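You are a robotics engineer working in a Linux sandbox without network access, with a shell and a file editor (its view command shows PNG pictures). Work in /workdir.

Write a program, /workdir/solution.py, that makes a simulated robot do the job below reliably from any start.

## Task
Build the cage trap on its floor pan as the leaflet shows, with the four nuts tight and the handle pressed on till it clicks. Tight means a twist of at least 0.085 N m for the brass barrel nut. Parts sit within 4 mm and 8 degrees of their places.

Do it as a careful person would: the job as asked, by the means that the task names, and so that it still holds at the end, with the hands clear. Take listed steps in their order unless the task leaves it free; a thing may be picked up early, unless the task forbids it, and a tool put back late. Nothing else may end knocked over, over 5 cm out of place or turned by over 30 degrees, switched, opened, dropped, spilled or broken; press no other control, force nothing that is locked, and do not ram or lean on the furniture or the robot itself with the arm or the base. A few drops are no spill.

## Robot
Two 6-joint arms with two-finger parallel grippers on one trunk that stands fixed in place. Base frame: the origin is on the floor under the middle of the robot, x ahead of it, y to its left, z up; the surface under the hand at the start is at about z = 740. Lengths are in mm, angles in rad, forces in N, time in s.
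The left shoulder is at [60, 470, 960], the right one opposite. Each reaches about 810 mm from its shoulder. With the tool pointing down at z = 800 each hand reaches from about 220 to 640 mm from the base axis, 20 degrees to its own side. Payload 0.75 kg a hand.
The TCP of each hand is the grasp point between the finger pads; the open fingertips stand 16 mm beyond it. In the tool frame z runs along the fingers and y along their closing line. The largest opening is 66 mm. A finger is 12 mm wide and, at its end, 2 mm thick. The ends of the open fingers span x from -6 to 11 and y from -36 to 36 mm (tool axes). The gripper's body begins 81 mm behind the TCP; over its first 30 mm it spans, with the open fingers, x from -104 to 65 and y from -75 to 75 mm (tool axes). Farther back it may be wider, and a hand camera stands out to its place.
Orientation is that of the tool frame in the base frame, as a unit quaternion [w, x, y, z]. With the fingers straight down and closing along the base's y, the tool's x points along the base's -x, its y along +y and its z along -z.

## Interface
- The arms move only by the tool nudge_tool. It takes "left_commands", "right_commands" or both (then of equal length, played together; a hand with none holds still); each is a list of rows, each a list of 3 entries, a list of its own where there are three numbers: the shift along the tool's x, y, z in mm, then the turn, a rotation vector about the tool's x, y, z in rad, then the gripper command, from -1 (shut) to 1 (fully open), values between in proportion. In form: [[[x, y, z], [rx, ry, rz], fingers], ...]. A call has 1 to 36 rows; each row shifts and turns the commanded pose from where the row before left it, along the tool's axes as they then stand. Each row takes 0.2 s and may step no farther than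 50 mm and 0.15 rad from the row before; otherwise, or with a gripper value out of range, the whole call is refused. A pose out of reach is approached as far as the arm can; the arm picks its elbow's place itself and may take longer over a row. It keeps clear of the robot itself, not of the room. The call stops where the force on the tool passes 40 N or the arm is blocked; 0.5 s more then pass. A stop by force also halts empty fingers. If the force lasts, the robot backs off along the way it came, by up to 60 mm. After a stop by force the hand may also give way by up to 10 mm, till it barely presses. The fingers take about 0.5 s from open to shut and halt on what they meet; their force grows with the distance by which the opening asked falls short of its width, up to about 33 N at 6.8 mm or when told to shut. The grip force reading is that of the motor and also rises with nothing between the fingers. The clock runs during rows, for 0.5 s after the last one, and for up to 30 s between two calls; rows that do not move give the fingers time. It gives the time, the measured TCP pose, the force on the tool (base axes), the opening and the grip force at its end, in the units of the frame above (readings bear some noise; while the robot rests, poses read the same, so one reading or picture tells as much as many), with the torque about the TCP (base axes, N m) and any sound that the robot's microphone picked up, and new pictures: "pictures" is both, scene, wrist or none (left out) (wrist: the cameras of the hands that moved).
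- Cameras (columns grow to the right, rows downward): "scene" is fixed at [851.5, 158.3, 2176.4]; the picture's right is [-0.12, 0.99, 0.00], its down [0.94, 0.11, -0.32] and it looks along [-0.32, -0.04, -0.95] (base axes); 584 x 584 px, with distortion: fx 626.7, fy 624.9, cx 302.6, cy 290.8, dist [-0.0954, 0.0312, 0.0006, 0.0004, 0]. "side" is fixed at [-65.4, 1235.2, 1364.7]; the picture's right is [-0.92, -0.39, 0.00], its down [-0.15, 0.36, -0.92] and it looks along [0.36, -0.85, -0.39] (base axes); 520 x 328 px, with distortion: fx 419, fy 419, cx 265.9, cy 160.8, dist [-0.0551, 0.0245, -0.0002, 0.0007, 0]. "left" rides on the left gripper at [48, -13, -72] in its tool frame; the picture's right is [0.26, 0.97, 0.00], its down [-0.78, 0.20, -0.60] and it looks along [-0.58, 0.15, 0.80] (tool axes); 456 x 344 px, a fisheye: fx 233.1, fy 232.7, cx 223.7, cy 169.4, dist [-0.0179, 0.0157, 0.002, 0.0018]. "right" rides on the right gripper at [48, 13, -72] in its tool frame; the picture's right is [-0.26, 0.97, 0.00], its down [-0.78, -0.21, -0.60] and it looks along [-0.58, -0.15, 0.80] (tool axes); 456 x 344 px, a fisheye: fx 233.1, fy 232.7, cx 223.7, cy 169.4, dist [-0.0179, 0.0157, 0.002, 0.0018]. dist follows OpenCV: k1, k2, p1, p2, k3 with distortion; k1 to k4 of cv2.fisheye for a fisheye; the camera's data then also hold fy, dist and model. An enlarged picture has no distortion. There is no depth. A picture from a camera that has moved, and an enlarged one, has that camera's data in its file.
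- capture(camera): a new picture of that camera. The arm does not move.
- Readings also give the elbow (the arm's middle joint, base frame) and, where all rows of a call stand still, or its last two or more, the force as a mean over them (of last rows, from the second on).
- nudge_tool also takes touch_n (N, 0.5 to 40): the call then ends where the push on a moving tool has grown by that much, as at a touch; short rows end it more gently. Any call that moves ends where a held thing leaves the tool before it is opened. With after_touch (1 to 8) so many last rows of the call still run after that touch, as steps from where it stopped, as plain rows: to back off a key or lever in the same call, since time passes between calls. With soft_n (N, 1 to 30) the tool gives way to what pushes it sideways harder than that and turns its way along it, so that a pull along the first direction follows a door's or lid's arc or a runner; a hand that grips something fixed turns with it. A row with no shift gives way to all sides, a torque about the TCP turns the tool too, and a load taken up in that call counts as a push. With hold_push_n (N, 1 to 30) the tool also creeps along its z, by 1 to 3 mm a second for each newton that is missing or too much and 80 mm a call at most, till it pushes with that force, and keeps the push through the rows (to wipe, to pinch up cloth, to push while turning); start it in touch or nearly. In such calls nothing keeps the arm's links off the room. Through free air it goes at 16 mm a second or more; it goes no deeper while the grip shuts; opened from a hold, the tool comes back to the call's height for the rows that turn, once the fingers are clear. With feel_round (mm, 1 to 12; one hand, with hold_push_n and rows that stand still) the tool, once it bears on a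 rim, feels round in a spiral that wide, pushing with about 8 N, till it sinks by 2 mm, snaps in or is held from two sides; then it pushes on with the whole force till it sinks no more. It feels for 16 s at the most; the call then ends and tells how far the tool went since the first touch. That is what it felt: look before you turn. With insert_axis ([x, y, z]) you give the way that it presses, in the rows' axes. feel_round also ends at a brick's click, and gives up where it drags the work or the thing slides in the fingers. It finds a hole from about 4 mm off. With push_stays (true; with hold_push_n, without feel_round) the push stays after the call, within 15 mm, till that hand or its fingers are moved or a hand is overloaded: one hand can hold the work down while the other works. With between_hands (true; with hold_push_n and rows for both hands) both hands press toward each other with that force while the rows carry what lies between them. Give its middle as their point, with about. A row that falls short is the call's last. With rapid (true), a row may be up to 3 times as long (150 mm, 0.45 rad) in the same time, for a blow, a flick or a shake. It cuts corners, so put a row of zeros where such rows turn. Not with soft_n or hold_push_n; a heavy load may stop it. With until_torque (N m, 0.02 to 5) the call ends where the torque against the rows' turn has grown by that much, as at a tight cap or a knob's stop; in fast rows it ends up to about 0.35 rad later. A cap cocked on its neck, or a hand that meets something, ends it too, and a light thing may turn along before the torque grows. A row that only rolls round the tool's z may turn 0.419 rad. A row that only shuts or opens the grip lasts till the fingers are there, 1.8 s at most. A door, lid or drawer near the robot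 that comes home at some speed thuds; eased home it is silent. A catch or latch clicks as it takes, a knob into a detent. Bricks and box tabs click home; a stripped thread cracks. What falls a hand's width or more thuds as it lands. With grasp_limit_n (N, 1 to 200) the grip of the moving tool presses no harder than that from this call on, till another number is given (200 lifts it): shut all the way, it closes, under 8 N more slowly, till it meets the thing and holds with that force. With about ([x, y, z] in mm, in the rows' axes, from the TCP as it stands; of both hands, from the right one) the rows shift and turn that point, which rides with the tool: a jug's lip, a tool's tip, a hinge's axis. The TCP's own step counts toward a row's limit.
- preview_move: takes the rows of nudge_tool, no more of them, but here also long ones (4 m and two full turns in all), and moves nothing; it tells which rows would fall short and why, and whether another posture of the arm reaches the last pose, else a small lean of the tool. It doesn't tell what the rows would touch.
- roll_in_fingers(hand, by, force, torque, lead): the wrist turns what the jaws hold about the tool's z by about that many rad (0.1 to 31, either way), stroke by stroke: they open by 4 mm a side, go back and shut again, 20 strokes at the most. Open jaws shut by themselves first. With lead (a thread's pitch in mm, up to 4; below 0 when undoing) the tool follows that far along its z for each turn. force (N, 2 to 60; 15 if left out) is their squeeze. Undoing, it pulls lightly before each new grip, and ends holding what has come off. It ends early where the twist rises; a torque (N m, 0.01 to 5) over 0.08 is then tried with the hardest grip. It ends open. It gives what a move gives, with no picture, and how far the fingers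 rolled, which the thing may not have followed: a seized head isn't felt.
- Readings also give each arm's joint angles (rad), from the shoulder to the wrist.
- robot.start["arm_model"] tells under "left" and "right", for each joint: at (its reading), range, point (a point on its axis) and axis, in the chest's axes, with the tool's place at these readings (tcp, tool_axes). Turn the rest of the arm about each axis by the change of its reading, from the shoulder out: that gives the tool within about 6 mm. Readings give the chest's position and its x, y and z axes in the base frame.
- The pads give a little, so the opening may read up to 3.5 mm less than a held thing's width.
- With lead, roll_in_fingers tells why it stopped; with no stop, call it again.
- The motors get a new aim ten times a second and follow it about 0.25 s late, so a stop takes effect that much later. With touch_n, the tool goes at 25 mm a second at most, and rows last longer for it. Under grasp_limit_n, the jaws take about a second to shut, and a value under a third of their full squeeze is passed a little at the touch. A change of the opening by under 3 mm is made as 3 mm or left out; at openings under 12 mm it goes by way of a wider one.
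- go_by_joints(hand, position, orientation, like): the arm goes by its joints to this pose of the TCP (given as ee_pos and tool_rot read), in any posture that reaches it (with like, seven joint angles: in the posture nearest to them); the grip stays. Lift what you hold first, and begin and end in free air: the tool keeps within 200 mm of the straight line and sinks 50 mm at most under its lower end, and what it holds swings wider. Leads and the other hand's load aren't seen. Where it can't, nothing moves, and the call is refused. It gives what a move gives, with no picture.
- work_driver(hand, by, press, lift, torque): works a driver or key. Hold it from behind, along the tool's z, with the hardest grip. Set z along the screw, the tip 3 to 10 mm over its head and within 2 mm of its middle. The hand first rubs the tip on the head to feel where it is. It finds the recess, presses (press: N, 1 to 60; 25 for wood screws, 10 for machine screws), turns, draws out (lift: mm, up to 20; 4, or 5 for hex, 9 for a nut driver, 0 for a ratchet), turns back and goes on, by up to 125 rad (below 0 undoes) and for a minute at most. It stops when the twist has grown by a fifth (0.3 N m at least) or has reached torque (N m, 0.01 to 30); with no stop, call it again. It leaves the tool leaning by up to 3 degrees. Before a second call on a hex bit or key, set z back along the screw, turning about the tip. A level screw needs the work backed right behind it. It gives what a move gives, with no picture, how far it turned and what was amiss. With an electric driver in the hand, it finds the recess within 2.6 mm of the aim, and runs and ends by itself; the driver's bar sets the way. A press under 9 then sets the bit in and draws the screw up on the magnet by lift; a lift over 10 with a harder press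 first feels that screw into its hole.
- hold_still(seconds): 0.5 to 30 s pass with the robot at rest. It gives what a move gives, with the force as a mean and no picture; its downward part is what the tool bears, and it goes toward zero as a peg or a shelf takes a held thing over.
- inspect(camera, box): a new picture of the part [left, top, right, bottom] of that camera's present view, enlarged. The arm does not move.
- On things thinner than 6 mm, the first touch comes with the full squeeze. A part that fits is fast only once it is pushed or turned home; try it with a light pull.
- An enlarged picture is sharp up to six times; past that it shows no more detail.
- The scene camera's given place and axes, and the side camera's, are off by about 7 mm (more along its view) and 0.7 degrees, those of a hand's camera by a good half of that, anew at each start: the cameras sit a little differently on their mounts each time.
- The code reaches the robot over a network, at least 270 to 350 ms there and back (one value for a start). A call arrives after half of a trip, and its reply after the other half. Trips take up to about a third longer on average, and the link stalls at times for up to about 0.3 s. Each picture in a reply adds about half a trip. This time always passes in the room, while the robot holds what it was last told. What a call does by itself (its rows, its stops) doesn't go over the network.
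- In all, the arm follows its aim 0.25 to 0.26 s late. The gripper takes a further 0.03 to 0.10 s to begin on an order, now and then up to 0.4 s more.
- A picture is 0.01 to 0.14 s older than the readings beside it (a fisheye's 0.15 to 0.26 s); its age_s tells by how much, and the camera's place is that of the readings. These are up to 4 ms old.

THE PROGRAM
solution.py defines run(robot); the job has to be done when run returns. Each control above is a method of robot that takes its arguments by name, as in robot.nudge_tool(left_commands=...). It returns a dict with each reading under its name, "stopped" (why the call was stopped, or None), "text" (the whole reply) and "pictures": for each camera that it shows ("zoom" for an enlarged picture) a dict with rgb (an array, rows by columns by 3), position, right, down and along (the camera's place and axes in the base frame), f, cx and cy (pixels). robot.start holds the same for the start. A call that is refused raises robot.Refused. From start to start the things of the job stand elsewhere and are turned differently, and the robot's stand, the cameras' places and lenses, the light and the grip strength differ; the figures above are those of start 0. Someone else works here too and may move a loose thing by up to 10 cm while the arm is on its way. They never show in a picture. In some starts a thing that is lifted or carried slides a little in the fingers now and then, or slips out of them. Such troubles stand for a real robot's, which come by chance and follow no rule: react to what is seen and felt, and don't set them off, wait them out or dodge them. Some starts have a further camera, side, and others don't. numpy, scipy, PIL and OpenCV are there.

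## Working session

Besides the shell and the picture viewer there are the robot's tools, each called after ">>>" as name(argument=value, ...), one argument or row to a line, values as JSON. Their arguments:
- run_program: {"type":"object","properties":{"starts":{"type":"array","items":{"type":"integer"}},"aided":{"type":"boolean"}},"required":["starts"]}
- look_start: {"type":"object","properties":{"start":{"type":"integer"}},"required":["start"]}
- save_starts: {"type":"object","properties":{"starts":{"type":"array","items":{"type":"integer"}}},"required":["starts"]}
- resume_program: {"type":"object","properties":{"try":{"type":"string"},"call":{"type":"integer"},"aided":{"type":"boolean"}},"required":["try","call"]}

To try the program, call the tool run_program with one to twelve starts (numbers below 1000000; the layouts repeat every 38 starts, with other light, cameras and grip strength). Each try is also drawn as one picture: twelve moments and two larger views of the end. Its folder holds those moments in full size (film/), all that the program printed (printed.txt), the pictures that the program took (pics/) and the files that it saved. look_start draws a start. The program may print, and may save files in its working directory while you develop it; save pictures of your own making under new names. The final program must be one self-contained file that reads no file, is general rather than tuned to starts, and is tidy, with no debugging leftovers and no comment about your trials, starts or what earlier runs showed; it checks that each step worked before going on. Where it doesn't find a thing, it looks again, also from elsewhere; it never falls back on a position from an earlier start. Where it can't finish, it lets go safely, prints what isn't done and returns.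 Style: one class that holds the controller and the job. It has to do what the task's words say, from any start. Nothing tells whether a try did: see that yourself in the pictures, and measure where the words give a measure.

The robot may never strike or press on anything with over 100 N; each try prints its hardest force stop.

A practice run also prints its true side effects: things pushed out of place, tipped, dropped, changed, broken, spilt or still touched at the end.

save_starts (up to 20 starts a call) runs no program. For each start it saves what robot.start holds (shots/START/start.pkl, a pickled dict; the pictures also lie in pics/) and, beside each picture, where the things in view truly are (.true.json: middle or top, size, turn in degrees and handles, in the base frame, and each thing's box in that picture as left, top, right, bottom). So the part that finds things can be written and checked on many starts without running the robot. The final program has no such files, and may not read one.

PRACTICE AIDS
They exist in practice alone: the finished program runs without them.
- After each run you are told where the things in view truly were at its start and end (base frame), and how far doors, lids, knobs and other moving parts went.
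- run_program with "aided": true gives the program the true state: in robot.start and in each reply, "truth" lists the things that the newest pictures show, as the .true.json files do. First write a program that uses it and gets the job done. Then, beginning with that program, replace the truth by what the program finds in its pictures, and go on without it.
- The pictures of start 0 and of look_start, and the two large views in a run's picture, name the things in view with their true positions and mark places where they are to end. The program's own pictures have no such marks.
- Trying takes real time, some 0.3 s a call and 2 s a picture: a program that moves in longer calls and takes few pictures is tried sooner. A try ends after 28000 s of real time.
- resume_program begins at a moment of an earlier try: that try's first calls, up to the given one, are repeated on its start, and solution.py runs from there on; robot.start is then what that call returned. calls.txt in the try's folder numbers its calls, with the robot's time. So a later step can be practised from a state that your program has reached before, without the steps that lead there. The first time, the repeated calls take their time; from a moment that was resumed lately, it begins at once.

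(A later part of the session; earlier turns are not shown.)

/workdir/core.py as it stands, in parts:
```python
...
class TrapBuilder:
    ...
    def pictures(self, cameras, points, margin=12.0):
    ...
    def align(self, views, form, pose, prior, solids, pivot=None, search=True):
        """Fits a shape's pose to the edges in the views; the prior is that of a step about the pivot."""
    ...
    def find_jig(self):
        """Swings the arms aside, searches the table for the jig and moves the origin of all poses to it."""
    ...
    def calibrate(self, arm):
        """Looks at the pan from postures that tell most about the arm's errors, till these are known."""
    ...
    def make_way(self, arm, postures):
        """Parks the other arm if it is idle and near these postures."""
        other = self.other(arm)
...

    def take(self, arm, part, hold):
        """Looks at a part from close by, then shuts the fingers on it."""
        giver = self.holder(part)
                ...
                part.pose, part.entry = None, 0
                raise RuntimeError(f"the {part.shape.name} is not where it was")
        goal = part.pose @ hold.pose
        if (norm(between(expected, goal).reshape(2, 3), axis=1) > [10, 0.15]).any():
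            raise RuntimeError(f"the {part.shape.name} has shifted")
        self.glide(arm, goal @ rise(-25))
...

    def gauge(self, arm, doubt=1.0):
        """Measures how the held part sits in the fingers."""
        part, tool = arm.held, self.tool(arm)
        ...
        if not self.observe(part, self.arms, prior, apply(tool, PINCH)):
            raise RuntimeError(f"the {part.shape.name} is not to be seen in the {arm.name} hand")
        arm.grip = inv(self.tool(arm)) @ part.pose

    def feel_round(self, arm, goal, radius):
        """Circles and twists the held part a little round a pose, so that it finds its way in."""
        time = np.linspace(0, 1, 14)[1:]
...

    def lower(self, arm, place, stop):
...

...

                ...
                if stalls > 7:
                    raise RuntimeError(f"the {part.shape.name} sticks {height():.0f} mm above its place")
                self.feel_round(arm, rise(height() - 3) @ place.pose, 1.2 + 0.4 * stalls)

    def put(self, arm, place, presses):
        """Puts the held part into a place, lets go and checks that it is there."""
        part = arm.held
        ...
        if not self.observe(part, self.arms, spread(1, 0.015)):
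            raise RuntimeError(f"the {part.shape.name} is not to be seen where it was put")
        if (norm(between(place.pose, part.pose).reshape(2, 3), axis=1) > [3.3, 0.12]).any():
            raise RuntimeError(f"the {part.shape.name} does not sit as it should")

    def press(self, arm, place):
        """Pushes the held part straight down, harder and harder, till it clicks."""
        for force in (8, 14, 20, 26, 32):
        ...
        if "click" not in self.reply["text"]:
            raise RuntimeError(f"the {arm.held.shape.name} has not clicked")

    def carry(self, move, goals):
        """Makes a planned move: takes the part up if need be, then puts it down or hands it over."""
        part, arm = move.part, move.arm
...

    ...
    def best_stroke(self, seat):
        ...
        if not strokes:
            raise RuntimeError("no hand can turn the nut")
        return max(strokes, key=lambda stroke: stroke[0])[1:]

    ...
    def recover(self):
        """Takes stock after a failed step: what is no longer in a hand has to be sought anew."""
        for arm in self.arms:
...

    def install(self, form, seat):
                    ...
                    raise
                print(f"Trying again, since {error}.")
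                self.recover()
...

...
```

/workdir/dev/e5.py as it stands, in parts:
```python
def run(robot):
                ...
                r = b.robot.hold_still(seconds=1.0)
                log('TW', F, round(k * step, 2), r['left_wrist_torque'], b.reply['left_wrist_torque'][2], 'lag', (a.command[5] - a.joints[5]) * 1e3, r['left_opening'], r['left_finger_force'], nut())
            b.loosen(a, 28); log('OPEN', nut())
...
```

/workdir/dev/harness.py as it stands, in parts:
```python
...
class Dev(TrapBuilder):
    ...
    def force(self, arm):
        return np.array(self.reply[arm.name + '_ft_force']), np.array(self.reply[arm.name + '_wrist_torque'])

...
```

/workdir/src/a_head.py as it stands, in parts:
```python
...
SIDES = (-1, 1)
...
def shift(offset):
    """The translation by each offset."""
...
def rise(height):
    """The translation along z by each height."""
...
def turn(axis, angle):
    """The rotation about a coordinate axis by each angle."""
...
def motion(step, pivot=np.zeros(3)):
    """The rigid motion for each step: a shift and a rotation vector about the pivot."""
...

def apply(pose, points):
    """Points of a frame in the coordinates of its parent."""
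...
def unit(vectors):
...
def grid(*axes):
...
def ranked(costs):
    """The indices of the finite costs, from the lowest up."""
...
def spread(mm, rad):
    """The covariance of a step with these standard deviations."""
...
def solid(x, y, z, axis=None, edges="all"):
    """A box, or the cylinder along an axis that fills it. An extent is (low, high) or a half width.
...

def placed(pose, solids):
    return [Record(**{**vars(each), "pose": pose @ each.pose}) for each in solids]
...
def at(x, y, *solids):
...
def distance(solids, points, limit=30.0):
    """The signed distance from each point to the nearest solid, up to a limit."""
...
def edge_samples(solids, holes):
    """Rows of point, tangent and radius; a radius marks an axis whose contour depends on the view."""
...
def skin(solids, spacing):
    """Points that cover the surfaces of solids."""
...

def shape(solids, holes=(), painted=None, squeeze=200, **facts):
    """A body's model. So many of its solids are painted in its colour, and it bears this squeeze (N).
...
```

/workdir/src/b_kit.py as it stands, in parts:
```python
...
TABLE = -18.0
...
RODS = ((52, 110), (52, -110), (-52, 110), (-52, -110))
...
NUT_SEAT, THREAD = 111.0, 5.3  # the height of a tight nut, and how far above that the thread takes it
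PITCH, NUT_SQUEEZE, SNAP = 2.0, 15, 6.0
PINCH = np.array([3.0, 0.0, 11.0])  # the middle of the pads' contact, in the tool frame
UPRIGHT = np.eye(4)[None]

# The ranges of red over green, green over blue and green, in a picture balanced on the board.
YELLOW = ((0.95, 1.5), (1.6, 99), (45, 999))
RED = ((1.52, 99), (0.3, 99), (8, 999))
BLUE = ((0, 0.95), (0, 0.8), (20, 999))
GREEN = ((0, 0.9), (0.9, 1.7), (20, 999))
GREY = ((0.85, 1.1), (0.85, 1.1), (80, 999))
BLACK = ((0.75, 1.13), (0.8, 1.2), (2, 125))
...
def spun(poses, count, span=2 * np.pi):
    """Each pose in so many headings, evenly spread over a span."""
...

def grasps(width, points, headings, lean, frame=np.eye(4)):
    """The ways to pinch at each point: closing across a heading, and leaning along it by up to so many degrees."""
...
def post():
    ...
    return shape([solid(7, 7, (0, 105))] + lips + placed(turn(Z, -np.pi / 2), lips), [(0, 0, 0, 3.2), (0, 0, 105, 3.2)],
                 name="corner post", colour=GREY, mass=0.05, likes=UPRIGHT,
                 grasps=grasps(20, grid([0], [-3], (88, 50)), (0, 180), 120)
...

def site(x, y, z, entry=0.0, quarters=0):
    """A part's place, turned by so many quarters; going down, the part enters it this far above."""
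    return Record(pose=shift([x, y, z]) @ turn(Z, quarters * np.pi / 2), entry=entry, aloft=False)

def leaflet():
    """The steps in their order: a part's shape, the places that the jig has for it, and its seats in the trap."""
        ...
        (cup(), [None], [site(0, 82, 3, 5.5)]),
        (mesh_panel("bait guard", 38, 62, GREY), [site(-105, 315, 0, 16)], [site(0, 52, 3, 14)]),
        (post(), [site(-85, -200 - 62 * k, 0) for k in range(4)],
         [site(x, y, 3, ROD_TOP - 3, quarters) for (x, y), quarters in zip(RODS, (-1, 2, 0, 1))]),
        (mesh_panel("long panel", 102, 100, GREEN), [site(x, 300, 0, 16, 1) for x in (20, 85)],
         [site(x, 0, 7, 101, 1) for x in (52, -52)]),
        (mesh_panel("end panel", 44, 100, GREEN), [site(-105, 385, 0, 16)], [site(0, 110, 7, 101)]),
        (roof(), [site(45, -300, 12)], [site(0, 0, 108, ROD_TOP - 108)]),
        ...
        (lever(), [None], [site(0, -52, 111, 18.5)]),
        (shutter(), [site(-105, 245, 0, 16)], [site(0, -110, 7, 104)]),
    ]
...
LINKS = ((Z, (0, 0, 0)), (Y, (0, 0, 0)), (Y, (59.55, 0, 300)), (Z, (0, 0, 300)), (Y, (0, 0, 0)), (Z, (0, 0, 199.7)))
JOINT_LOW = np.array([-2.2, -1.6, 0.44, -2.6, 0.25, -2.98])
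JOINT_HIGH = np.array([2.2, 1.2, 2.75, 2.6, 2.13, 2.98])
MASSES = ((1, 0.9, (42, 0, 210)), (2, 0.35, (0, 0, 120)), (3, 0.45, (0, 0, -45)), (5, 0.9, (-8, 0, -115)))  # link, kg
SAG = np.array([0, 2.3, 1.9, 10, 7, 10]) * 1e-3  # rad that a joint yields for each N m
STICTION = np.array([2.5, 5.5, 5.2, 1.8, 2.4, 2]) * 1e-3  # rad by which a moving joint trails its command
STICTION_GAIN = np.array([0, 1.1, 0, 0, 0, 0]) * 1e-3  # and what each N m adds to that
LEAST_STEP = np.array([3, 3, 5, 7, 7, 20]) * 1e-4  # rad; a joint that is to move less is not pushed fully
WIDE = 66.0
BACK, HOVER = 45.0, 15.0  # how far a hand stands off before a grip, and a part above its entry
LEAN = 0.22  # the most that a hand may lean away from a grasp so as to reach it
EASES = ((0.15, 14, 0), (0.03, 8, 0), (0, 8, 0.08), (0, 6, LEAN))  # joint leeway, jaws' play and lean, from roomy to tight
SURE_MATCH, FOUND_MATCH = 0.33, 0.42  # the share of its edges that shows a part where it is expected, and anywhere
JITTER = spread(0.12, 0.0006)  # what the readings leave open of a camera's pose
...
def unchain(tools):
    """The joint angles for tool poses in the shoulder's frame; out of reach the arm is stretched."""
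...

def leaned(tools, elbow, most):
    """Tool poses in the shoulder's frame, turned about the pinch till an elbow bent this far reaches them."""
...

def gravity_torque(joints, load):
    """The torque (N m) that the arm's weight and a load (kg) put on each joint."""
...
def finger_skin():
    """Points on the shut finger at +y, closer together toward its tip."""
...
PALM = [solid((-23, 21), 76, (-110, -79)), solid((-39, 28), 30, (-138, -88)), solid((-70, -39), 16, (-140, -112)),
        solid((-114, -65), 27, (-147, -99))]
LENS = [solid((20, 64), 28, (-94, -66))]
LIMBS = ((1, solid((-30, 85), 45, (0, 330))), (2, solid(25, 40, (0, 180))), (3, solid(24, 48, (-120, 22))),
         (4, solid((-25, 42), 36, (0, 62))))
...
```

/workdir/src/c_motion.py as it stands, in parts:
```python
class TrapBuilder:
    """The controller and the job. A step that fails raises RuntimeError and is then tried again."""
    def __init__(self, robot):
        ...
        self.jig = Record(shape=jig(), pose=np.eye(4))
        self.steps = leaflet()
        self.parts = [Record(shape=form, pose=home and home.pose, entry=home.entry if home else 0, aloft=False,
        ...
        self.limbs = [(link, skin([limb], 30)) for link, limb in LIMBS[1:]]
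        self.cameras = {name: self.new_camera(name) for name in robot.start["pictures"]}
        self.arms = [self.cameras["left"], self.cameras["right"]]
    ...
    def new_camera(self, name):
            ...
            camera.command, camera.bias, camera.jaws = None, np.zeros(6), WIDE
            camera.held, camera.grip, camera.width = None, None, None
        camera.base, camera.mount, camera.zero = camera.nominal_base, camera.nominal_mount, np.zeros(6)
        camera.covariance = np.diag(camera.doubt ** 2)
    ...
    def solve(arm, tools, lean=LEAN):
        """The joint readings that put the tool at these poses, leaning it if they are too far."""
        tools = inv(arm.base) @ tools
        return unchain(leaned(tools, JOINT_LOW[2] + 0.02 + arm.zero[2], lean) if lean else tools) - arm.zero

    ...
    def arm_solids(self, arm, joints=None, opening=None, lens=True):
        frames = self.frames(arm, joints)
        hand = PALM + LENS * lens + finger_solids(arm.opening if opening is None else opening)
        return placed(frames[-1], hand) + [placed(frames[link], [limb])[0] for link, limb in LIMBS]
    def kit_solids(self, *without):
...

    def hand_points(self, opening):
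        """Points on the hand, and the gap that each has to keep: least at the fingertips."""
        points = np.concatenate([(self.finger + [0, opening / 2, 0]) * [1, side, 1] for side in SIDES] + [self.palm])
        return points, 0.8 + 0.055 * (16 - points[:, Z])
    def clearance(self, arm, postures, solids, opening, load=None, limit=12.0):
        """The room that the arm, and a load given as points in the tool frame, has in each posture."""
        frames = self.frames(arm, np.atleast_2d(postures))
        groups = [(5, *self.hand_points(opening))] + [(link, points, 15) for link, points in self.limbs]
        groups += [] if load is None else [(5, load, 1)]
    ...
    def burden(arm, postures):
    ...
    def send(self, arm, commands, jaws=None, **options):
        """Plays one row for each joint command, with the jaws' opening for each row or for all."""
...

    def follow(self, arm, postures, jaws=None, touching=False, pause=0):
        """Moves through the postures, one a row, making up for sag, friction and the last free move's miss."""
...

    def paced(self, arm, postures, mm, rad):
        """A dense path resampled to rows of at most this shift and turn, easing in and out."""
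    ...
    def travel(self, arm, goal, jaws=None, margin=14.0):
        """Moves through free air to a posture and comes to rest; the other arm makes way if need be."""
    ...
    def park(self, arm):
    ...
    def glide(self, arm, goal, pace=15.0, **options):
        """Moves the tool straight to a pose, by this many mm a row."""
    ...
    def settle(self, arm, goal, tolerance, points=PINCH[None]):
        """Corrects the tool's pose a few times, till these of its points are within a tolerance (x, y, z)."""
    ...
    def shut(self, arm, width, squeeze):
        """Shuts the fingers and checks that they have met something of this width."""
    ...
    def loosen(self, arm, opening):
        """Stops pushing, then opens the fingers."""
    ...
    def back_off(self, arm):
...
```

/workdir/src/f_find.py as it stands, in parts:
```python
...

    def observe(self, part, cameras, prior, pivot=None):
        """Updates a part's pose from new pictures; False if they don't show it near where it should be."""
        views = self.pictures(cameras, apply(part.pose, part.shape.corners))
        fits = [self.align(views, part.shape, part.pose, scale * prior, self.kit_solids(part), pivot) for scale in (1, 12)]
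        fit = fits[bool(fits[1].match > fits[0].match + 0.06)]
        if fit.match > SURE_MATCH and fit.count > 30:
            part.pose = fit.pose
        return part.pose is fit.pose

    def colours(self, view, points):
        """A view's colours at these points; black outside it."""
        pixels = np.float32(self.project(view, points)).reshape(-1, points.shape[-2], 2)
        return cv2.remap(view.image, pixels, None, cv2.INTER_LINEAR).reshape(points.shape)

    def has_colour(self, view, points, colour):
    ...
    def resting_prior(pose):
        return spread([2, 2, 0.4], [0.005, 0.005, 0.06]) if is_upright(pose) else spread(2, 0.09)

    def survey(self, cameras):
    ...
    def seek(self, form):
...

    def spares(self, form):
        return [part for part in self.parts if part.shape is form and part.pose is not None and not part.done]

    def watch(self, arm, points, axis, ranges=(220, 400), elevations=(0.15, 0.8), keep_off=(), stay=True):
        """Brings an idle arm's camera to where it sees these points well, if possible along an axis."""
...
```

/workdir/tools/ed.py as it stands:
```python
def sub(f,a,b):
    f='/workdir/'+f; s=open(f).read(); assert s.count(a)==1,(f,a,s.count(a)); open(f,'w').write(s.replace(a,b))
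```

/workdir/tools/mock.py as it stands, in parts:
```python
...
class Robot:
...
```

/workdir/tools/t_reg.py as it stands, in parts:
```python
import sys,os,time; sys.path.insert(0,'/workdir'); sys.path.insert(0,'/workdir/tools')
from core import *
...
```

```bash
cd /workdir && cp -r src /tmp/src_v1 && python3 - <<'EOF'
import sys,re; sys.path.insert(0,'tools')
from ed import sub
def between(f,a,b,new):
    f='/workdir/'+f; s=open(f).read(); i=s.index(a); j=s.index(b,i) if b else len(s); open(f,'w').write(s[:i]+new+s[j:])
open('tools/ed.py','a').write('''def span(f,a,b,new):
    f='/workdir/'+f; s=open(f).read(); assert s.count(a)==1,(f,a); i=s.index(a); j=s.index(b,i) if b else len(s); open(f,'w').write(s[:i]+new+s[j:])
''')
between('src/a_head.py','def placed(','def at(','''def varied(record, **changes):
    return Record(**{**vars(record), **changes})


def placed(pose, records):
    return [varied(each, pose=pose @ each.pose) for each in records]


def grown(solids, margin):
    return [varied(each, half=each.half + margin) for each in solids]


''')
between('src/a_head.py','def shape(',None,'''def shape(solids, holes=(), painted=None, **facts):
    """A body's model; so many of its solids are painted in its colour.

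    The facts of a part are its name, colour and mass (kg), its grasps, the orientations in which it rests,
    its likes (the poses in which it is the same), the squeeze that it bears (N), whether a finger fits into
    it, whether it goes into grooves, and by how much it may lean and be short of its seat when it is let go.
    """
    points, paint = skin(solids, 6), skin(solids[:painted], 4)
    low, high = points.min(0), points.max(0)
    return varied(Record(solids=solids, edges=edge_samples(solids, holes), skin=points,
                         paint=0.8 * paint[::1 + len(paint) // 80] + 0.2 * paint.mean(0),
                         corners=grid(*zip(low, high)), middle=(low + high) / 2,
                         squeeze=200, hollow=False, slotted=False, lean=0.0, drops=(0,)), **facts)
''')
K='src/b_kit.py'
sub(K,'PITCH, NUT_SQUEEZE, SNAP = 2.0, 15, 6.0','PITCH, TIGHT, SNAP = 0.8, 0.13, 6.0')
between(K,'def grasps(','def site(','''def grasps(width, points, headings, lean, cost=0.0, frame=np.eye(4), depth=0.0):
    """The ways to pinch at each point: closing across a heading, and leaning along it by up to so many degrees."""
    tilts = [tilt for tilt in np.arange(-180, 180, 7.5) if abs(tilt) <= lean]
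    return [Record(width=width, cost=cost, pose=shift(point) @ frame @ turn(Z, np.radians(heading))
                   @ turn(Y, np.radians(180 - tilt)) @ rise(depth) @ shift(-PINCH))
            for point in points for heading in headings for tilt in tilts]


def mesh_panel(name, half_length, height, colour, drops):
    frame = [solid(half_length, 1.5, (z, z + 3), X, "sides") for z in (0, height - 3)]
    frame += [solid((half_length * side, (half_length - 3) * side), 1.5, (0, height), Z, "sides") for side in SIDES]
    along = (half_length - 14) * np.sin(np.linspace(-1.4, 1.4, 7 if half_length > 60 else 3))
    return shape(frame + [solid(half_length - 4, 0.6, (4, height - 4), edges="none")], name=name, colour=colour,
                 mass=4e-6 * half_length * height, likes=spun(UPRIGHT, 2), slotted=True, drops=drops,
                 grasps=grasps(3, grid(along, [0], [height - 16]), (0, 180), 90)
                 + grasps(3, grid(along, [0], [height - 8]), (0, 180), 90, 0.8),
                 rests=spun(turn(X, [0, np.pi / 2]), 24, np.pi))


def post():
    lips = [solid((7, 13), (2.1 * side, 7 * side), (0, 105)) for side in SIDES]
    return shape([solid(7, 7, (0, 105))] + lips + placed(turn(Z, -np.pi / 2), lips), [(0, 0, 0, 3.2), (0, 0, 105, 3.2)],
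                 name="corner post", colour=GREY, mass=0.05, likes=UPRIGHT, drops=(0, 10),
                 grasps=grasps(20, grid([0], [-3], (90, 50)), (0, 180), 120)
                 + grasps(20, grid([3], [0], (90, 50)), (90, -90), 120)
                 + grasps(24, grid([1.5], [-1.5], (90, 50)), (45, -135), 90, 1.5, depth=4),
                 rests=spun(np.r_[UPRIGHT, turn(Y, np.pi / 2) @ spun(UPRIGHT, 4)], 36))


def roof():
    solids = [solid(46, (104, 120), (0, 3)), solid(46, (-106, -94), (0, 3)), solid(12, (-94, 104), (0, 3)),
              solid(7.8, (0, 40), (3, 20)), *at(0, 20, solid(4, 4, (20, 31.5), Z)),
              *at(0, -52, solid(2, 2, (3, 21.5), Z))]
    for side in SIDES:
        solids += [solid((46 * side, 63 * side), 120, (0, 3)), solid((2.5 * side, 6.3 * side), (-93, -87), (3, 11)),
                   solid((13 * side, 45 * side), (-93, 103), (0.5, 1.5), edges="none")]
    return shape(solids, [(x, y, z, 3.5) for x, y in RODS for z in (0, 3)],
                 name="roof", colour=GREY, mass=0.1, likes=UPRIGHT, rests=spun(UPRIGHT, 120),
                 grasps=grasps(16, grid([0], (7, 33), [13]), (90, -90), 53) + grasps(40, [(0, 20, 13)], (0, 180), 75))


def treadle():
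    return shape([solid(34, 42.5, (0, 2)), solid(16, (39.5, 42.5), (2, 24))],
                 [(24 * side, 27.5, 2, 3.1) for side in SIDES], name="treadle", colour=YELLOW, mass=0.02,
                 likes=UPRIGHT, lean=0.07, drops=(0, 3, 6), rests=spun(UPRIGHT, 48),
                 grasps=grasps(3, grid((-7, 0), [41], [12.5]), (0, 180), 53)
                 + grasps(3, grid((-10, 0, 10), [41], [18]), (0, 180), 68, 0.5)
                 + grasps(32, grid([0], [41], (12.5, 18)), (90, -90), 68, 1.0))


def shutter():
    return shape([solid(44, 1.5, (0, 100)), solid(20, 1.5, (100, 135))], name="shutter", colour=RED, mass=0.03,
                 likes=spun(UPRIGHT, 2), slotted=True, drops=(0, 8), rests=spun(turn(X, [0, np.pi / 2]), 48),
                 grasps=grasps(3, [(0, 0, 126), (-11, 0, 122), (11, 0, 122), (-28, 0, 80), (28, 0, 80)], (0, 180), 90))


def cup():
    by_wall = grasps(3, [(0, 16, 19)], (0, 180), 60, 1.5)
    return shape([solid(17, 17, (0, 26), Z)], [(0, 0, 26, 15.5)], name="bait cup", colour=RED, mass=0.01, squeeze=12,
                 likes=spun(UPRIGHT, 24), hollow=True, lean=0.1, drops=(0, 3),
                 grasps=grasps(34, [(0, 0, 19)], range(0, 360, 30), 60)
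                 + [hold for like in spun(UPRIGHT, 8) for hold in placed(like, by_wall)],
                 rests=np.r_[UPRIGHT, spun(turn(Y, [0.35, 0.7, 1.1, np.pi / 2]), 16)])


def nut():
    over, headings = turn(Y, np.pi), range(0, 360, 30)
    return shape([solid(7, 7, (0.8, 15.2), Z), solid(6.4, 6.4, (0, 16), Z)], [(0, 0, 0, 3.05), (0, 0, 16, 3.05)],
                 name="nut", colour=YELLOW, mass=0.015, likes=spun(np.array([np.eye(4), rise(16) @ over]), 24),
                 grasps=grasps(14, [(0, 0, 10)], headings, 53) + grasps(14, [(0, 0, 6)], (0, 180), 53, frame=over),
                 rests=np.r_[UPRIGHT, spun(turn(Y, [np.pi / 2]), 12, np.pi)])


def lever():
    return shape([solid(6.9, 6.9, (0, 15.7), Z), solid(1.2, (-50, -7), (1.6, 4), Y, "sides"),
                  solid(1.2, (-53.2, -50.8), (4, 15), Z)], [(0, 0, 0, 2.6), (0, 0, 15.7, 2.6)],
                 name="lever", colour=BLUE, mass=0.01, likes=UPRIGHT, painted=1,
                 grasps=grasps(14, [(0, 0, 10)], (0, 30, 150, 180, 210, 330), 75)
                 + grasps(14, [(0, 0, 12.5)], (60, 90, 120, 240, 270, 300), 75, 0.3),
                 rests=spun(np.r_[turn(Y, [0, np.pi / 2, -np.pi / 2]), turn(X, [-0.45])], 36))


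def handle():
    """A bar with rounded edges on a round socket."""
    core, radius, bar = np.array([(-4.7, 4.7), (-35.6, 35.6), (18.6, 25.8)]), 4, []
    for axis in (X, Y, Z):
        bar.append(solid(*(core + np.outer(np.eye(3)[axis], SIDES) * (radius + 0.1)), edges="none"))
        spans = [[ends] if k == axis else np.add.outer(ends, [-radius, radius]) for k, ends in enumerate(core)]
        bar += [solid(*extents, axis, "sides") for extents in itertools.product(*spans)]
    return shape(bar + [solid(8.7, 8.7, (0, 14.6), Z)], name="handle", colour=BLACK, mass=0.02, likes=spun(UPRIGHT, 2),
                 grasps=grasps(18, [(0, 0, 22)], (90, -90), 90) + grasps(18, grid([0], (-28, 28), [22]), (90, -90), 90, 2)
                 + grasps(15, grid([0], (-28, 28), [22.5]), (90, -90), 180, frame=turn(Y, np.pi / 2)), drops=(SNAP,),
                 rests=np.r_[spun(UPRIGHT, 18, np.pi), spun(turn(X, [-0.3, 0, 0.3]) @ turn(Y, np.pi / 2), 36)])


''')
sub(K,'entry=entry, aloft=False)','entry=entry, aloft=False, drop=0, cost=0)')
sub(K,'38, 62, GREY)','38, 62, GREY, (0,))')
sub(K,'102, 100, GREEN)','102, 100, GREEN, (0, 8, 16, 25, 35))')
sub(K,'44, 100, GREEN)','44, 100, GREEN, (0, 8, 16))')
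sub(K,'site(0, -110, 7, 104)','site(0, -110, 7, 120)')
sub(K,"EASES = ((0.15, 14, 0), (0.03, 8, 0), (0, 8, 0.08), (0, 6, LEAN))  # joint leeway, jaws' play and lean, from roomy to tight\n","PLAYS = {20: 0.0, 12: 0.4, 7: 2.0}  # how much wider than a part the jaws may come to it, and how awkward that is\n")
between(K,'def leaned(','def gravity_torque','''def shortfall(tools):
    """By how much the wrist is out of reach for tool poses in the shoulder's frame."""
    wrists = apply(tools, -np.array(LINKS[5][1]))
    far = norm(wrists, axis=-1)
    return far - 605.8 * np.cos(np.maximum(np.arccos(wrists[..., Z] / far) - 1.37, 0.14))


def leaned(tools, most):
    """Tool poses in the shoulder's frame, turned about the pinch by up to this angle till they are in reach."""
    lack = shortfall(tools)
    if not most or lack.max() < 0:
        return tools
    pinch = apply(tools, PINCH)
    step = np.concatenate([0 * pinch, most * unit(np.cross(tools[..., :3, Z], pinch))], -1)
    gain = np.maximum(lack - shortfall(motion(step, pinch) @ tools), 1e-6)
    return motion(step * np.clip(lack / gain, 0, 1)[..., None], pinch) @ tools


''')
sub(K,'LENS = [solid((20, 64), 28, (-94, -66))]','LENS = {side: [solid((20, 64), (4 * side, -28 * side), (-94, -66))] for side in SIDES}')
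sub(K,'JOINT_LOW = np.array([-2.2, -1.6, 0.44,','JOINT_LOW = np.array([-2.2, -1.6, 0.40,')
sub(K,'JOINT_HIGH = np.array([2.2, 1.2,','JOINT_HIGH = np.array([2.2, 1.21,')
M='src/c_motion.py'
between(M,'        self.steps = leaflet()','        self.cameras = {','''        self.parts, self.seats = [], []
        for form, homes, seats in leaflet():
            self.parts += [varied(home or site(0, 0, 0), shape=form, pose=home and home.pose, home=home) for home in homes]
            self.seats += [varied(seat, shape=form, part=None, done=False, moves=0, failures=0) for seat in seats]
        self.scenery = []
        self.whim = 0.0  # how much chance has a say in the choice of a grasp
        self.finger, self.limbs = finger_skin(), [(link, skin([limb], 30)) for link, limb in LIMBS[1:]]
''')
sub(M,"            camera.held, camera.grip, camera.width = None, None, None\n","            camera.palm, camera.held, camera.grip, camera.width = skin(PALM + LENS[camera.side], 18), None, None, None\n")
sub(M,"""        tools = inv(arm.base) @ tools
        return unchain(leaned(tools, JOINT_LOW[2] + 0.02 + arm.zero[2], lean) if lean else tools) - arm.zero""","        return unchain(leaned(inv(arm.base) @ tools, lean)) - arm.zero")
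sub(M,"PALM + LENS * lens","PALM + LENS[arm.side] * lens")
sub(M,"def hand_points(self, opening)","def hand_points(self, arm, opening)")
sub(M,"+ [self.palm])","+ [arm.palm])")
sub(M,"self.hand_points(opening)","self.hand_points(arm, opening)")
between(M,'    def follow(','    def paced','''    def follow(self, arm, postures, jaws=None, touching=False, waits=(0, 0), **options):
        """Moves through the postures, one a row, with so many still rows before and after.

        The commands make up for sag, for friction and for the last free move's miss.
        """
        torque = self.burden(arm, postures)
        heading = np.clip(np.diff(postures, axis=0, prepend=[arm.joints]) / LEAST_STEP, -1, 1)
        biases = arm.bias * 0.85 ** np.arange(len(postures))[:, None]
        commands = postures - SAG * torque + heading * (STICTION + STICTION_GAIN * abs(torque)) - biases
        self.send(arm, np.array([arm.command] * waits[0] + list(commands) + [commands[-1]] * waits[1]), jaws, **options)
        arm.bias = biases[-1] + (not touching) * abs(heading[-1]) * np.clip(arm.joints - postures[-1], -0.008, 0.008)

''')
s=open(M).read().replace('pause=1','waits=(0, 1)'); open(M,'w').write(s)
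EOF
cat > src/g_plan.py <<'EOF'

    # ------------------------------------------------------------ planning

    def holder(self, part):
        return next((arm for arm in self.arms if arm.held is part), None)

    @staticmethod
    def stations(tools, lift):
        """The tool's poses on its way in to a grip, and up again with the part."""
        return np.stack([tools @ rise(-BACK), tools @ rise(-BACK / 3), tools, rise(lift / 3) @ tools, rise(lift) @ tools])

    @staticmethod
    def lift(place):
        return 0 if place.aloft else place.entry + HOVER

    @staticmethod
    def goals(seat):
        """The places at which a part may be let go so as to end in a seat."""
        return [Record(pose=rise(drop) @ seat.pose @ like, entry=seat.entry - drop, aloft=False, drop=drop,
                       cost=drop / 8, seat=seat) for like in seat.shape.likes for drop in seat.shape.drops]

    def efforts(self, form, places, holds, lean, slack=0.0):
        """How awkward each arm finds each grasp at each place; infinite if it takes more lean or leaves less slack."""
        poses = np.array([hold.pose for hold in holds])
        tools = np.array([place.pose for place in places])[:, None] @ poses
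        entries, costs = np.transpose([(place.entry, place.cost) for place in places])[..., None]
        off_centre = norm((apply(poses, PINCH) - form.middle)[:, :2], axis=1)
        costs = costs + [hold.cost for hold in holds] + off_centre / 100 + tools[..., Z, Z] + 1
        efforts = np.full((2,) + costs.shape, np.inf)
        some = (tools[..., Z, :3] @ skin(PALM, 999).T).min(-1) + tools[..., Z, 3] > TABLE
        for arm, effort in zip(self.arms * int(some.any()), efforts):
            stations = np.stack([tools[some], (rise(entries + 4) @ tools)[some]])
            leeway = self.leeway(self.solve(arm, stations, lean)).min(0)
            strain = 0.15 / np.clip(leeway + 0.05, 0.05, 0.6) + shortfall(inv(arm.base) @ stations).max(0).clip(0) / 4
            effort[some] = np.where(leeway > slack, costs[some] + strain, np.inf)
        return efforts

    def fits(self, arm, form, place, hold, play, solids):
        """Whether the arm has room among solids to take or leave a part at a place, its jaws this much wider."""
        solids = solids + placed(place.pose, form.solids * (not form.hollow))
        postures = self.solve(arm, self.stations(place.pose @ hold.pose, self.lift(place)))
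        return self.leeway(postures).min() > -0.01 and all(
            self.clearance(arm, some, solids, hold.width + play, limit=1).min() > 0 for some in (postures[2], postures))

    def can_pass(self, form, place, *grips):
        """Whether two arms can hold a part at once, and each come and go, without touching."""
        for moving, still in itertools.permutations(grips):
            solids = self.arm_solids(still.arm, self.solve(still.arm, place.pose @ still.hold.pose), still.hold.width)
            if not self.fits(moving.arm, form, place, moving.hold, 20, grown(solids, 4)):
                return False
        return True

    def stopovers(self, part, count=120):
        """Random free places where a part can change its grasp: on the board, or in the air between the arms."""
        draw, form, solids = self.random.uniform, part.shape, self.kit_solids(part)[1:]
        headings = turn(Z, draw(0, 2 * np.pi, count))
        standing = shift(draw((-175, -400, 0), (-20, 210, 0), (count, 3))) @ headings
        middle = (self.arms[0].base + self.arms[1].base)[:3, 3] / 2
        tilts = turn(Y, draw(-2, 2, count) * (np.arange(count) % 2)) @ turn(Z, draw(0, 2 * np.pi, count))
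        flying = shift(middle + draw((230, -130, 20), (390, 130, 110), (count, 3))) @ headings @ tilts @ shift(-form.middle)
        return [Record(pose=pose, entry=0, aloft=aloft, drop=0, cost=least / gap, seat=None)
                for poses, aloft, least in [(flying, True, 40)] + [(standing, False, 14)] * (not form.slotted)
                for pose in poses
                if (gap := distance(solids, apply(pose, form.skin[::1 + len(form.skin) // 400]), 50.0).min()) > least]

    def plan(self, part, goals, detour=3.0):
        """A part's next move toward one of the goals, or None; it goes to a stopover if that saves this much effort."""
        form, holder, solids, room = part.shape, self.holder(part), self.kit_solids(part) + self.scenery, {}
        holds = form.grasps + ([Record(pose=inv(holder.grip), width=holder.width, cost=0)] if holder else [])
        if holder:
            starts = np.full((2, len(holds), 1), np.inf)
            starts[int(holder is self.arms[1]), -1] = 0
        else:
            starts = self.efforts(form, [part], holds, LEAN)[:, 0, :, None] + list(PLAYS.values())
        starts += self.whim * self.random.random((2, len(holds), 1))
        ends = self.efforts(form, goals, holds, form.lean).transpose(0, 2, 1)

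        def has_room(a, g, place, play):
            key = (a, play, holds[g].width, *(place.pose @ holds[g].pose).round(2).flat)
            if key not in room:
                room[key] = self.fits(self.arms[a], form, place, holds[g], play, solids)
            return room[key]

        @functools.cache
        def can_start(a, g, p):
            return holder or all(has_room(a, g, part, play) for play in (min(PLAYS), list(PLAYS)[p]))

        def can_end(a, g, k):
            return has_room(a, g, goals[k], 10)

        def grips(costs, works, count):
            """So many of the easier grips that work, or the easiest one."""
            found = {}
            for a, g, k in ranked(costs + (count > 1) * self.random.exponential(1.5, (2, len(holds), 1))):
                if len(found) < count and (a, g) not in found and works(a, g, k):
                    found[a, g] = Record(arm=self.arms[a], hold=holds[g], cost=costs[a, g, k])
            return list(found.values())

        first = grips(starts, can_start, 1)
        last = first and grips(ends, can_end, 1)
        if not last:
            return None
        direct = next((Record(part=part, arm=self.arms[a], hold=holds[g], place=goals[k], cost=starts[a, g, p] + ends[a, g, k])
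                       for a, g, p, k in ranked(starts[..., None] + ends[:, :, None])
                       if can_start(a, g, p) and can_end(a, g, k)), None)
        cost = first[0].cost + last[0].cost + detour
        if direct and direct.cost < cost:
            return direct
        move = self.plan_stopover(part, grips(starts, can_start, 70), grips(ends, can_end, 70), solids)
        return varied(move, cost=cost) if move else direct

    def plan_stopover(self, part, firsts, seconds, solids):
        """The move to the best place where one of the first grips can change to one of the second, or None."""
        form, places, legs, hands, sides = part.shape, self.stopovers(part), [], [], []
        for grips in (firsts, seconds):
            holds = [grip.hold for grip in grips]
            sides.append(np.array([int(grip.arm is self.arms[1]) for grip in grips]))
            legs.append(self.efforts(form, places, holds, 0, 0.15)[sides[-1], :, np.arange(len(grips))].T
                        + [2 * grip.cost for grip in grips])
            hands.append(apply(np.array([hold.pose for hold in holds]), PINCH - grid([0], [0], (0, 40, 110))))
        gaps = (norm(hands[0][:, None] - hands[1], axis=-1) / (22, 55, 150)).min(-1)
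        costs = legs[0][:, :, None] + legs[1][:, None]
        costs[[place.aloft for place in places]] += np.where((gaps > 1) & (sides[0][:, None] != sides[1]), 4 / (1 + gaps), np.inf)

        @functools.cache
        def has_room(v, leg, k):
            grip = (firsts, seconds)[leg][k]
            return self.fits(grip.arm, form, places[v], grip.hold, 16, solids)

        passes = ((places[v], firsts[g], seconds[h]) for v, g, h in ranked(costs + self.random.exponential(1, costs.shape))[:20000]
                  if has_room(v, 0, g) and has_room(v, 1, h))
        for place, first, second in itertools.islice(passes, 1500):
            if not place.aloft or self.can_pass(form, place, first, second):
                return Record(part=part, arm=first.arm, hold=first.hold, place=place, next_hold=second.hold)
        return None

    def plan_aside(self, part):
        """The next move that brings a part to a handy place: back into its rack, or onto the board before the pan."""
        places = [place for place in self.stopovers(part, 400)
                  if not place.aloft and place.pose[X, 3] < -125 and place.pose[Y, 3] < 50]
        places = sorted(places, key=lambda place: place.cost)[:30]
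        return self.plan(part, places + [varied(part.home, seat=None)] if part.home else places, 10)
EOF
cat > src/h_job.py <<'EOF'

    # ------------------------------------------------------------ handling

    def make_way(self, arm, postures):
        """Parks the other arm if it is idle and near these postures."""
        other = self.other(arm)
        if not other.held and self.clearance(arm, postures, self.arm_solids(other), WIDE, limit=21).min() < 20:
            self.park(other)

    def take(self, arm, part, hold):
        """Looks at a part from close by, then shuts the fingers on it."""
        giver, solids, expected = self.holder(part), self.kit_solids(part) + self.scenery, part.pose @ hold.pose
        play = next((play for play in PLAYS if self.fits(arm, part.shape, part, hold, play, solids)), min(PLAYS))
        postures = self.solve(arm, self.stations(expected, 0))
        self.make_way(arm, postures)
        self.travel(arm, postures[0], hold.width + play)
        prior = spread(2, 0.04) if giver or part.entry else self.resting_prior(part.pose)
        if (giver or not self.observe(part, [arm], prior)) and not self.observe(part, self.fixed + self.arms, prior):
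            if not giver:
                part.pose, part.entry = None, 0
            raise RuntimeError(f"the {part.shape.name} is not where it was")
        goal = part.pose @ hold.pose
        if not is_near(expected, goal, 10, 0.15):
            if giver:
                giver.grip = inv(self.tool(giver)) @ part.pose
            raise RuntimeError(f"the {part.shape.name} has shifted")
        self.glide(arm, goal @ rise(-25))
        self.glide(arm, goal, 10)
        self.settle(arm, goal, 1.6)
        self.shut(arm, hold.width, part.shape.squeeze)
        # The pads centre and square the part; it keeps only its offset in their plane.
        offset = between(shift(PINCH), inv(self.tool(arm)) @ goal @ shift(PINCH)) * [1, 0, 1, 0, 1, 0]
        arm.held, arm.grip, arm.width = part, motion(offset, PINCH) @ inv(hold.pose), hold.width

    def gauge(self, arm):
        """Measures how the held part sits in the fingers."""
        part, tool = arm.held, self.tool(arm)
        axes = np.kron(np.eye(2), tool[:3, :3])
        prior = axes @ spread([1.5, 0.5, 1.5], [0.008, 0.04, 0.012]) @ axes.T
        if not any(self.observe(part, cameras, prior, apply(tool, PINCH)) for cameras in (self.arms, self.arms + self.fixed)):
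            raise RuntimeError(f"the {part.shape.name} is not to be seen in the {arm.name} hand")
        arm.grip = inv(self.tool(arm)) @ part.pose

    def feel_round(self, arm, goal, radius):
        """Circles and twists the held part a little round a pose, so that it finds its way in."""
        time = np.linspace(0, 1, 14)[1:]
        angle = self.random.uniform(0, 2 * np.pi) + 13 * time
        twist = np.sin(0.6 * angle) / max(abs(arm.held.shape.corners[:, :2]).max(), 30)
        steps = radius * np.sqrt(abs(np.sin(np.pi * time)))[:, None] * np.c_[
            np.cos(angle), np.sin(angle), np.zeros((len(time), 3)), twist]
        self.follow(arm, self.solve(arm, motion(steps, goal[:3, 3]) @ goal @ inv(arm.grip)), touching=True)

    def offer(self, arm, place):
        """Brings the held part to its entry; a panel's corners go on into their grooves, one after the other."""
        form, entry = arm.held.shape, rise(place.entry) @ place.pose
        poses = [rise(3) @ entry]
        if form.slotted:
            across, first, second = np.transpose([(-2.5, 4, 14), (-2.5, -0.5, 9.5), (-2.5, -5, 5), (0, -5.5, 4.5),
                                                  (2, -6, 4), (2, -6.5, 0), (2, -7, -3.5), (1, -8, -7), (0, -9, -9)])
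            poses = (entry @ shift(np.c_[across, 0 * across, (first + second) / 2])
                     @ turn(Y, (second - first) / np.ptp(form.corners[:, X])))
        tools = poses @ inv(arm.grip)
        self.glide(arm, tools[0], 8)
        if place.entry:
            self.settle(arm, tools[0], np.array([1, 1, 2.5]) + 0.5 * form.slotted, apply(arm.grip, form.corners[::2]))
        if form.slotted:
            self.follow(arm, self.solve(arm, tools[1:]), touching=True)

    def lower(self, arm, place):
        """Lowers the held part into its place, feeling round where it sticks."""
        part, stalls, checked = arm.held, 0, place.entry < 13

        def height():
            return part.pose[Z, 3] - place.pose[Z, 3]

        def check():
            self.gauge(arm)
            if not is_near(rise(height()) @ place.pose, part.pose, 3.5 + 8 * (height() > place.entry - 6), 0.1 + part.shape.lean):
                raise RuntimeError(f"the {part.shape.name} has missed its way in")

        while height() > 2.2:
            inside = height() < place.entry - 6
            if inside and not checked:
                check()
                checked = True
            aim = max(height() - (15 if inside else 6), 0 if place.drop else -2.8)
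            self.glide(arm, rise(aim) @ place.pose @ inv(arm.grip), 8, touching=True)
            if height() > max(aim + (5 if inside and aim > 0 else 2.8), 2.2):
                stalls += 1
                if stalls > 7:
                    raise RuntimeError(f"the {part.shape.name} sticks {height():.0f} mm above its place")
                check()
                self.feel_round(arm, rise(max(height() - 3, aim)) @ place.pose, 1.2 + 0.4 * stalls)

    def put(self, arm, place):
        """Puts the held part into a place, lets go and checks that it is there."""
        part, entered = arm.held, self.is_entered(arm.held, place)
        postures = self.solve(arm, self.stations(place.pose @ inv(arm.grip), self.lift(place)))
        self.make_way(arm, postures)
        if not entered:
            self.travel(arm, postures[-1])
        self.watch(self.other(arm), apply(part.pose, part.shape.paint), self.tool(arm)[:3, Y], keep_off=postures[:3:2])
        self.gauge(arm)
        try:
            if entered:
                self.glide(arm, rise(part.pose[Z, 3] - place.pose[Z, 3]) @ place.pose @ inv(arm.grip), touching=True)
            else:
                self.offer(arm, place)
            self.lower(arm, place)
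            if place.seat and part.shape.name == "handle":
                self.press(arm, place)
        except RuntimeError:
            if arm.held:
                self.follow(arm, arm.joints[None], touching=True)
                self.glide(arm, rise(place.pose[Z, 3] + self.lift(place) - part.pose[Z, 3]) @ self.tool(arm), touching=True)
            raise
        self.loosen(arm, arm.width + 10)
        part.pose, part.entry = rise(-place.drop) @ place.pose, place.entry + place.drop
        self.back_off(arm)
        if not self.observe(part, self.arms, spread([1, 1, 1 + place.drop / 8], 0.015)):
            raise RuntimeError(f"the {part.shape.name} is not to be seen where it was put")
        if place.seat:
            if not is_near(rise(-place.drop) @ place.pose, part.pose, *SEATED):
                raise RuntimeError(f"the {part.shape.name} does not sit as it should")
            place.seat.part = part

    @staticmethod
    def is_entered(part, place):
        """Whether a part is already on the rod or in the grooves that lead to a place."""
        offset = between(place.pose, part.pose)
        return (norm(offset[:2]) < 2.5 and offset[Z] < place.entry - 8
                and norm(part.pose[:3, Z] - place.pose[:3, Z]) < 0.04)

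    def press(self, arm, place):
        """Pushes the held part straight down, harder and harder, till it clicks."""
        for force in (8, 14, 20, 26, 32):
            if "click" in self.reply["text"]:
                return
            posture = self.solve(arm, rise(arm.held.pose[Z, 3] - place.pose[Z, 3]) @ place.pose @ inv(arm.grip))
            torque = gravity_torque(posture, -force / 9.81)
            push = np.clip(5 * (torque - gravity_torque(posture, 0)), -1, 1)
            self.send(arm, np.linspace(arm.command, posture - SAG * torque - push * STICTION, 4)[1:])
        if "click" not in self.reply["text"]:
            raise RuntimeError(f"the {arm.held.shape.name} has not clicked")

    def carry(self, move):
        """Makes a planned move: takes the part up if need be, then puts it down or hands it over."""
        part, arm = move.part, move.arm
        if not arm.held:
            self.take(arm, part, move.hold)
            self.glide(arm, rise(5 if self.is_entered(part, move.place) else self.lift(part)) @ self.tool(arm), touching=True)
            part.entry = 0
        if move.place.aloft:
            posture = self.solve(arm, move.place.pose @ inv(arm.grip))
            self.make_way(arm, posture)
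            self.travel(arm, posture)
            self.take(self.other(arm), part, move.next_hold)
            self.loosen(arm, arm.width + 14)
            self.back_off(arm)
        else:
            self.put(arm, move.place)

    # ------------------------------------------------------------ nuts

    def best_stroke(self, seat):
        """The arm, the grasp and the angles of the clockwise stroke round a nut that turns it fastest."""
        solids, strokes = self.kit_solids() + self.scenery, []
        for arm, hold in itertools.product(self.arms, grasps(14, [(0, 0, 10.5)], [0], 60, depth=1)):
            angles = -np.arange(0, 4 * np.pi, 0.4 / (1 + 2.5 * abs(hold.pose[X, Z])))
            postures = self.solve(arm, seat @ turn(Z, angles) @ hold.pose, 0)
            free = (self.leeway(postures) > 0.08) & (abs(np.diff(postures, axis=0, prepend=9)).max(1) < 0.6)
            if free.any():
                free[free] = self.clearance(arm, postures[free], solids, 26, limit=1) > 0
            for is_free, run in itertools.groupby(range(len(free)), free.__getitem__):
                if is_free and (span := np.ptp(run := angles[list(run)])) > 0.8:
                    strokes.append((span / (len(run) + 9), arm, hold, run))
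        if not strokes:
            raise RuntimeError("no hand can turn the nut")
        return max(strokes, key=lambda stroke: stroke[0])[1:]

    def wring(self, arm, tools):
        """Turns a nut through these tool poses with the hardest grip, and tells whether it has resisted.

        A tight nut shows in the twist about its axis, and in the jaws riding up and down on its knurls.
        """
        self.settle(arm, tools[0], 1.3)
        self.shut(arm, 14, 200)
        twists, openings = [], []
        for tool in tools[1:]:
            self.follow(arm, self.solve(arm, tool)[None], touching=True)
            force, torque = (self.reply[arm.name + key] for key in ("_ft_force", "_wrist_torque"))
            twists.append((torque - np.cross(tool[:3, :3] @ PINCH, force))[Z])
            openings.append(arm.opening)
        self.follow(arm, self.solve(arm, tools[-2::-1]), 26, waits=(1, 0))
        return max(twists) > TIGHT and np.ptp(openings) > 0.35 and min(openings) > 11

    def tighten(self, part, rod):
        """Runs a nut down its rod in strokes with a light grip, then turns it tight."""
        seat = shift([*rod, NUT_SEAT])
        arm, hold, angles = self.best_stroke(seat)
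        tools, span = seat @ turn(Z, angles) @ hold.pose, np.ptp(angles)
        postures = self.solve(arm, tools[::2])

        def measure():
            self.observe(part, self.arms, spread([0.4, 0.4, 1.5], 0.01))
            return apply(part.pose, part.shape.middle)[Z] - part.shape.middle[Z] - NUT_SEAT

        self.make_way(arm, postures)
        self.travel(arm, self.solve(arm, rise(30) @ tools[0]), 26)
        self.watch(self.other(arm), apply(rise(12) @ part.pose, part.shape.corners), np.zeros(3), elevations=(0.1, 0.45),
                   keep_off=postures)
        self.glide(arm, rise(height := measure()) @ tools[0], 10)
        tight = False
        for _ in range(14):
            self.settle(arm, rise(max(height, 0)) @ tools[0], 2)
            for _ in range(int(np.ceil(np.clip(2 * np.pi * height / PITCH, 2, 9) / span))):
                heights = np.maximum(height + (angles - angles[0]) * PITCH / (2 * np.pi), 0)
                stroke, height = self.solve(arm, rise(heights - 0.5) @ tools), heights[-1]
                self.follow(arm, stroke[1:], 0, touching=True, waits=(1, 0), grasp_limit_n=8)
                self.follow(arm, stroke[-2::-1], 26, waits=(1, 0))
            height = measure()
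            if tight := height < 0.8 and self.wring(arm, seat @ turn(Z, angles[0] - np.linspace(0, 0.8, 8)) @ hold.pose):
                break
        self.glide(arm, rise(30) @ self.tool(arm))
        if not tight:
            raise RuntimeError("the nut does not get tight")

    # ------------------------------------------------------------ the job

    def prepare(self):
        self.find_jig()
        for arm in self.arms:
            self.calibrate(arm)
            self.park(arm)
        self.survey(self.fixed[:1] + self.arms)

    def is_cut_off(self, part):
        """Whether the trap, once built, would keep the hands from a loose part."""
        if part.home or distance([TRAP], part.pose[None, :3, 3], 150.0)[0] > 140:
            return False
        seat, scenery = next(seat for seat in self.seats[::-1] if seat.shape is part.shape), self.scenery
        self.scenery = scenery + [TRAP]
        move = self.plan(part, self.goals(seat))
        self.scenery = scenery
        return not move or move.cost > 5

    def next_move(self, seat):
        """The move that best brings on the filling of a seat, or clears the way for it."""
        spares = self.spares(seat.shape)
        in_the_way = [arm.held for arm in self.arms if arm.held and arm.held.shape is not seat.shape]
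        if seat.shape.name == "corner post" and len(spares) == len(RODS) and seat.moves < 8:
            in_the_way += [part for part in self.spares() if not self.holder(part) and self.is_cut_off(part)]
        held = [part for part in spares if self.holder(part)]
        move = None if held else next(filter(None, map(self.plan_aside, in_the_way)), None)
        if not move:
            detour = -10 if held and seat.failures % 3 == 2 and seat.just_failed else 3 + 2 * seat.moves
            moves = filter(None, (self.plan(part, self.goals(seat), detour) for part in held or spares))
            move = min(moves, key=lambda move: move.cost - 9 * self.is_entered(move.part, seat), default=None)
        move = move or next(filter(None, map(self.plan_aside, held or spares)), None)
        if not move:
            raise RuntimeError(f"there is no way to bring the {seat.shape.name} to its place")
        return move

    def advance(self, seat):
        """Takes the next step toward having a seat's part fast in it."""
        if not seat.part:
            self.seek(seat.shape)
            self.carry(self.next_move(seat))
            return
        if seat.shape.name == "nut":
            self.tighten(seat.part, seat.pose[:2, 3])
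        seat.done = True

    def recover(self):
        """Takes stock after a failed step: what is no longer in a hand has to be sought anew."""
        for arm in self.arms:
            if arm.held and arm.opening < max(arm.width - 6, 0.9):
                arm.held.pose = None
                self.loosen(arm, WIDE)
            elif arm.held:
                arm.held.pose = self.tool(arm) @ arm.grip

    def assemble(self):
        """Fills the seats in their order, trying again after whatever goes wrong."""
        while seat := next((seat for seat in self.seats if not seat.done), None):
            if seat.failures > 6 or seat.moves > 16:
                raise RuntimeError(f"the {seat.shape.name} does not get to its place")
            self.whim = 0.5 * seat.failures
            try:
                self.advance(seat)
                seat.moves, seat.just_failed = seat.moves + 1, False
            except RuntimeError as error:
                print(f"Trying again, since {error}.")
                seat.failures, seat.just_failed = seat.failures + 1, True
                self.recover()

    def build(self):
        try:
            self.prepare()
            self.assemble()
        except (RuntimeError, self.robot.Refused) as error:
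            print(f"Stopped, since {error}. Not done: {', '.join(seat.shape.name for seat in self.seats if not seat.done)}.")
        for arm in self.arms:
            self.park(arm)


def run(robot):
    TrapBuilder(robot).build()
EOF
python3 - <<'EOF'
import sys; sys.path.insert(0,'/workdir/tools')
from ed import sub,span
sub('src/a_head.py','def apply(pose, points):','''def is_near(pose, other, mm, rad):
    return bool((norm(between(pose, other).reshape(2, 3), axis=1) < [mm, rad]).all())


def apply(pose, points):''')
sub('src/b_kit.py','UPRIGHT = np.eye(4)[None]\n','UPRIGHT = np.eye(4)[None]\nSEATED = (3.3, 0.12)  # how far off and askew a part may sit\nTRAP = solid(66, 123, (0, 111))\n')
span('src/f_find.py','    def spares(self, form)','    def watch','''    def spares(self, form=None):
        """The parts, or those of one shape, that have been found and are in no seat yet."""
        return [part for part in self.parts if part.shape is (form or part.shape) and part.pose is not None
                and not any(seat.part is part for seat in self.seats)]

''')
span('src/f_find.py','    def observe(','    def colours','''    def observe(self, part, cameras, prior, pivot=None):
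        """Updates a part's pose from new pictures; False if they don't show it near where it should be."""
        views, solids, best = self.pictures(cameras, apply(part.pose, part.shape.corners)), self.kit_solids(part), None
        for scale in (1, 10, 60):
            fit = self.align(views, part.shape, part.pose, scale * prior, solids, pivot)
            if not best or fit.match * min(fit.count / max(best.count, 1), 1) > best.match + 0.06:
                best = fit
            if best.match > 0.66:
                break
        if best.match > SURE_MATCH and best.count > 30:
            part.pose = best.pose
        return part.pose is best.pose

''')
sub('src/f_find.py','spread([2, 2, 0.4], [0.005, 0.005, 0.06])','spread([2, 2, 0.15], [0.003, 0.003, 0.06])')
EOF
```

```text
(no output)
```

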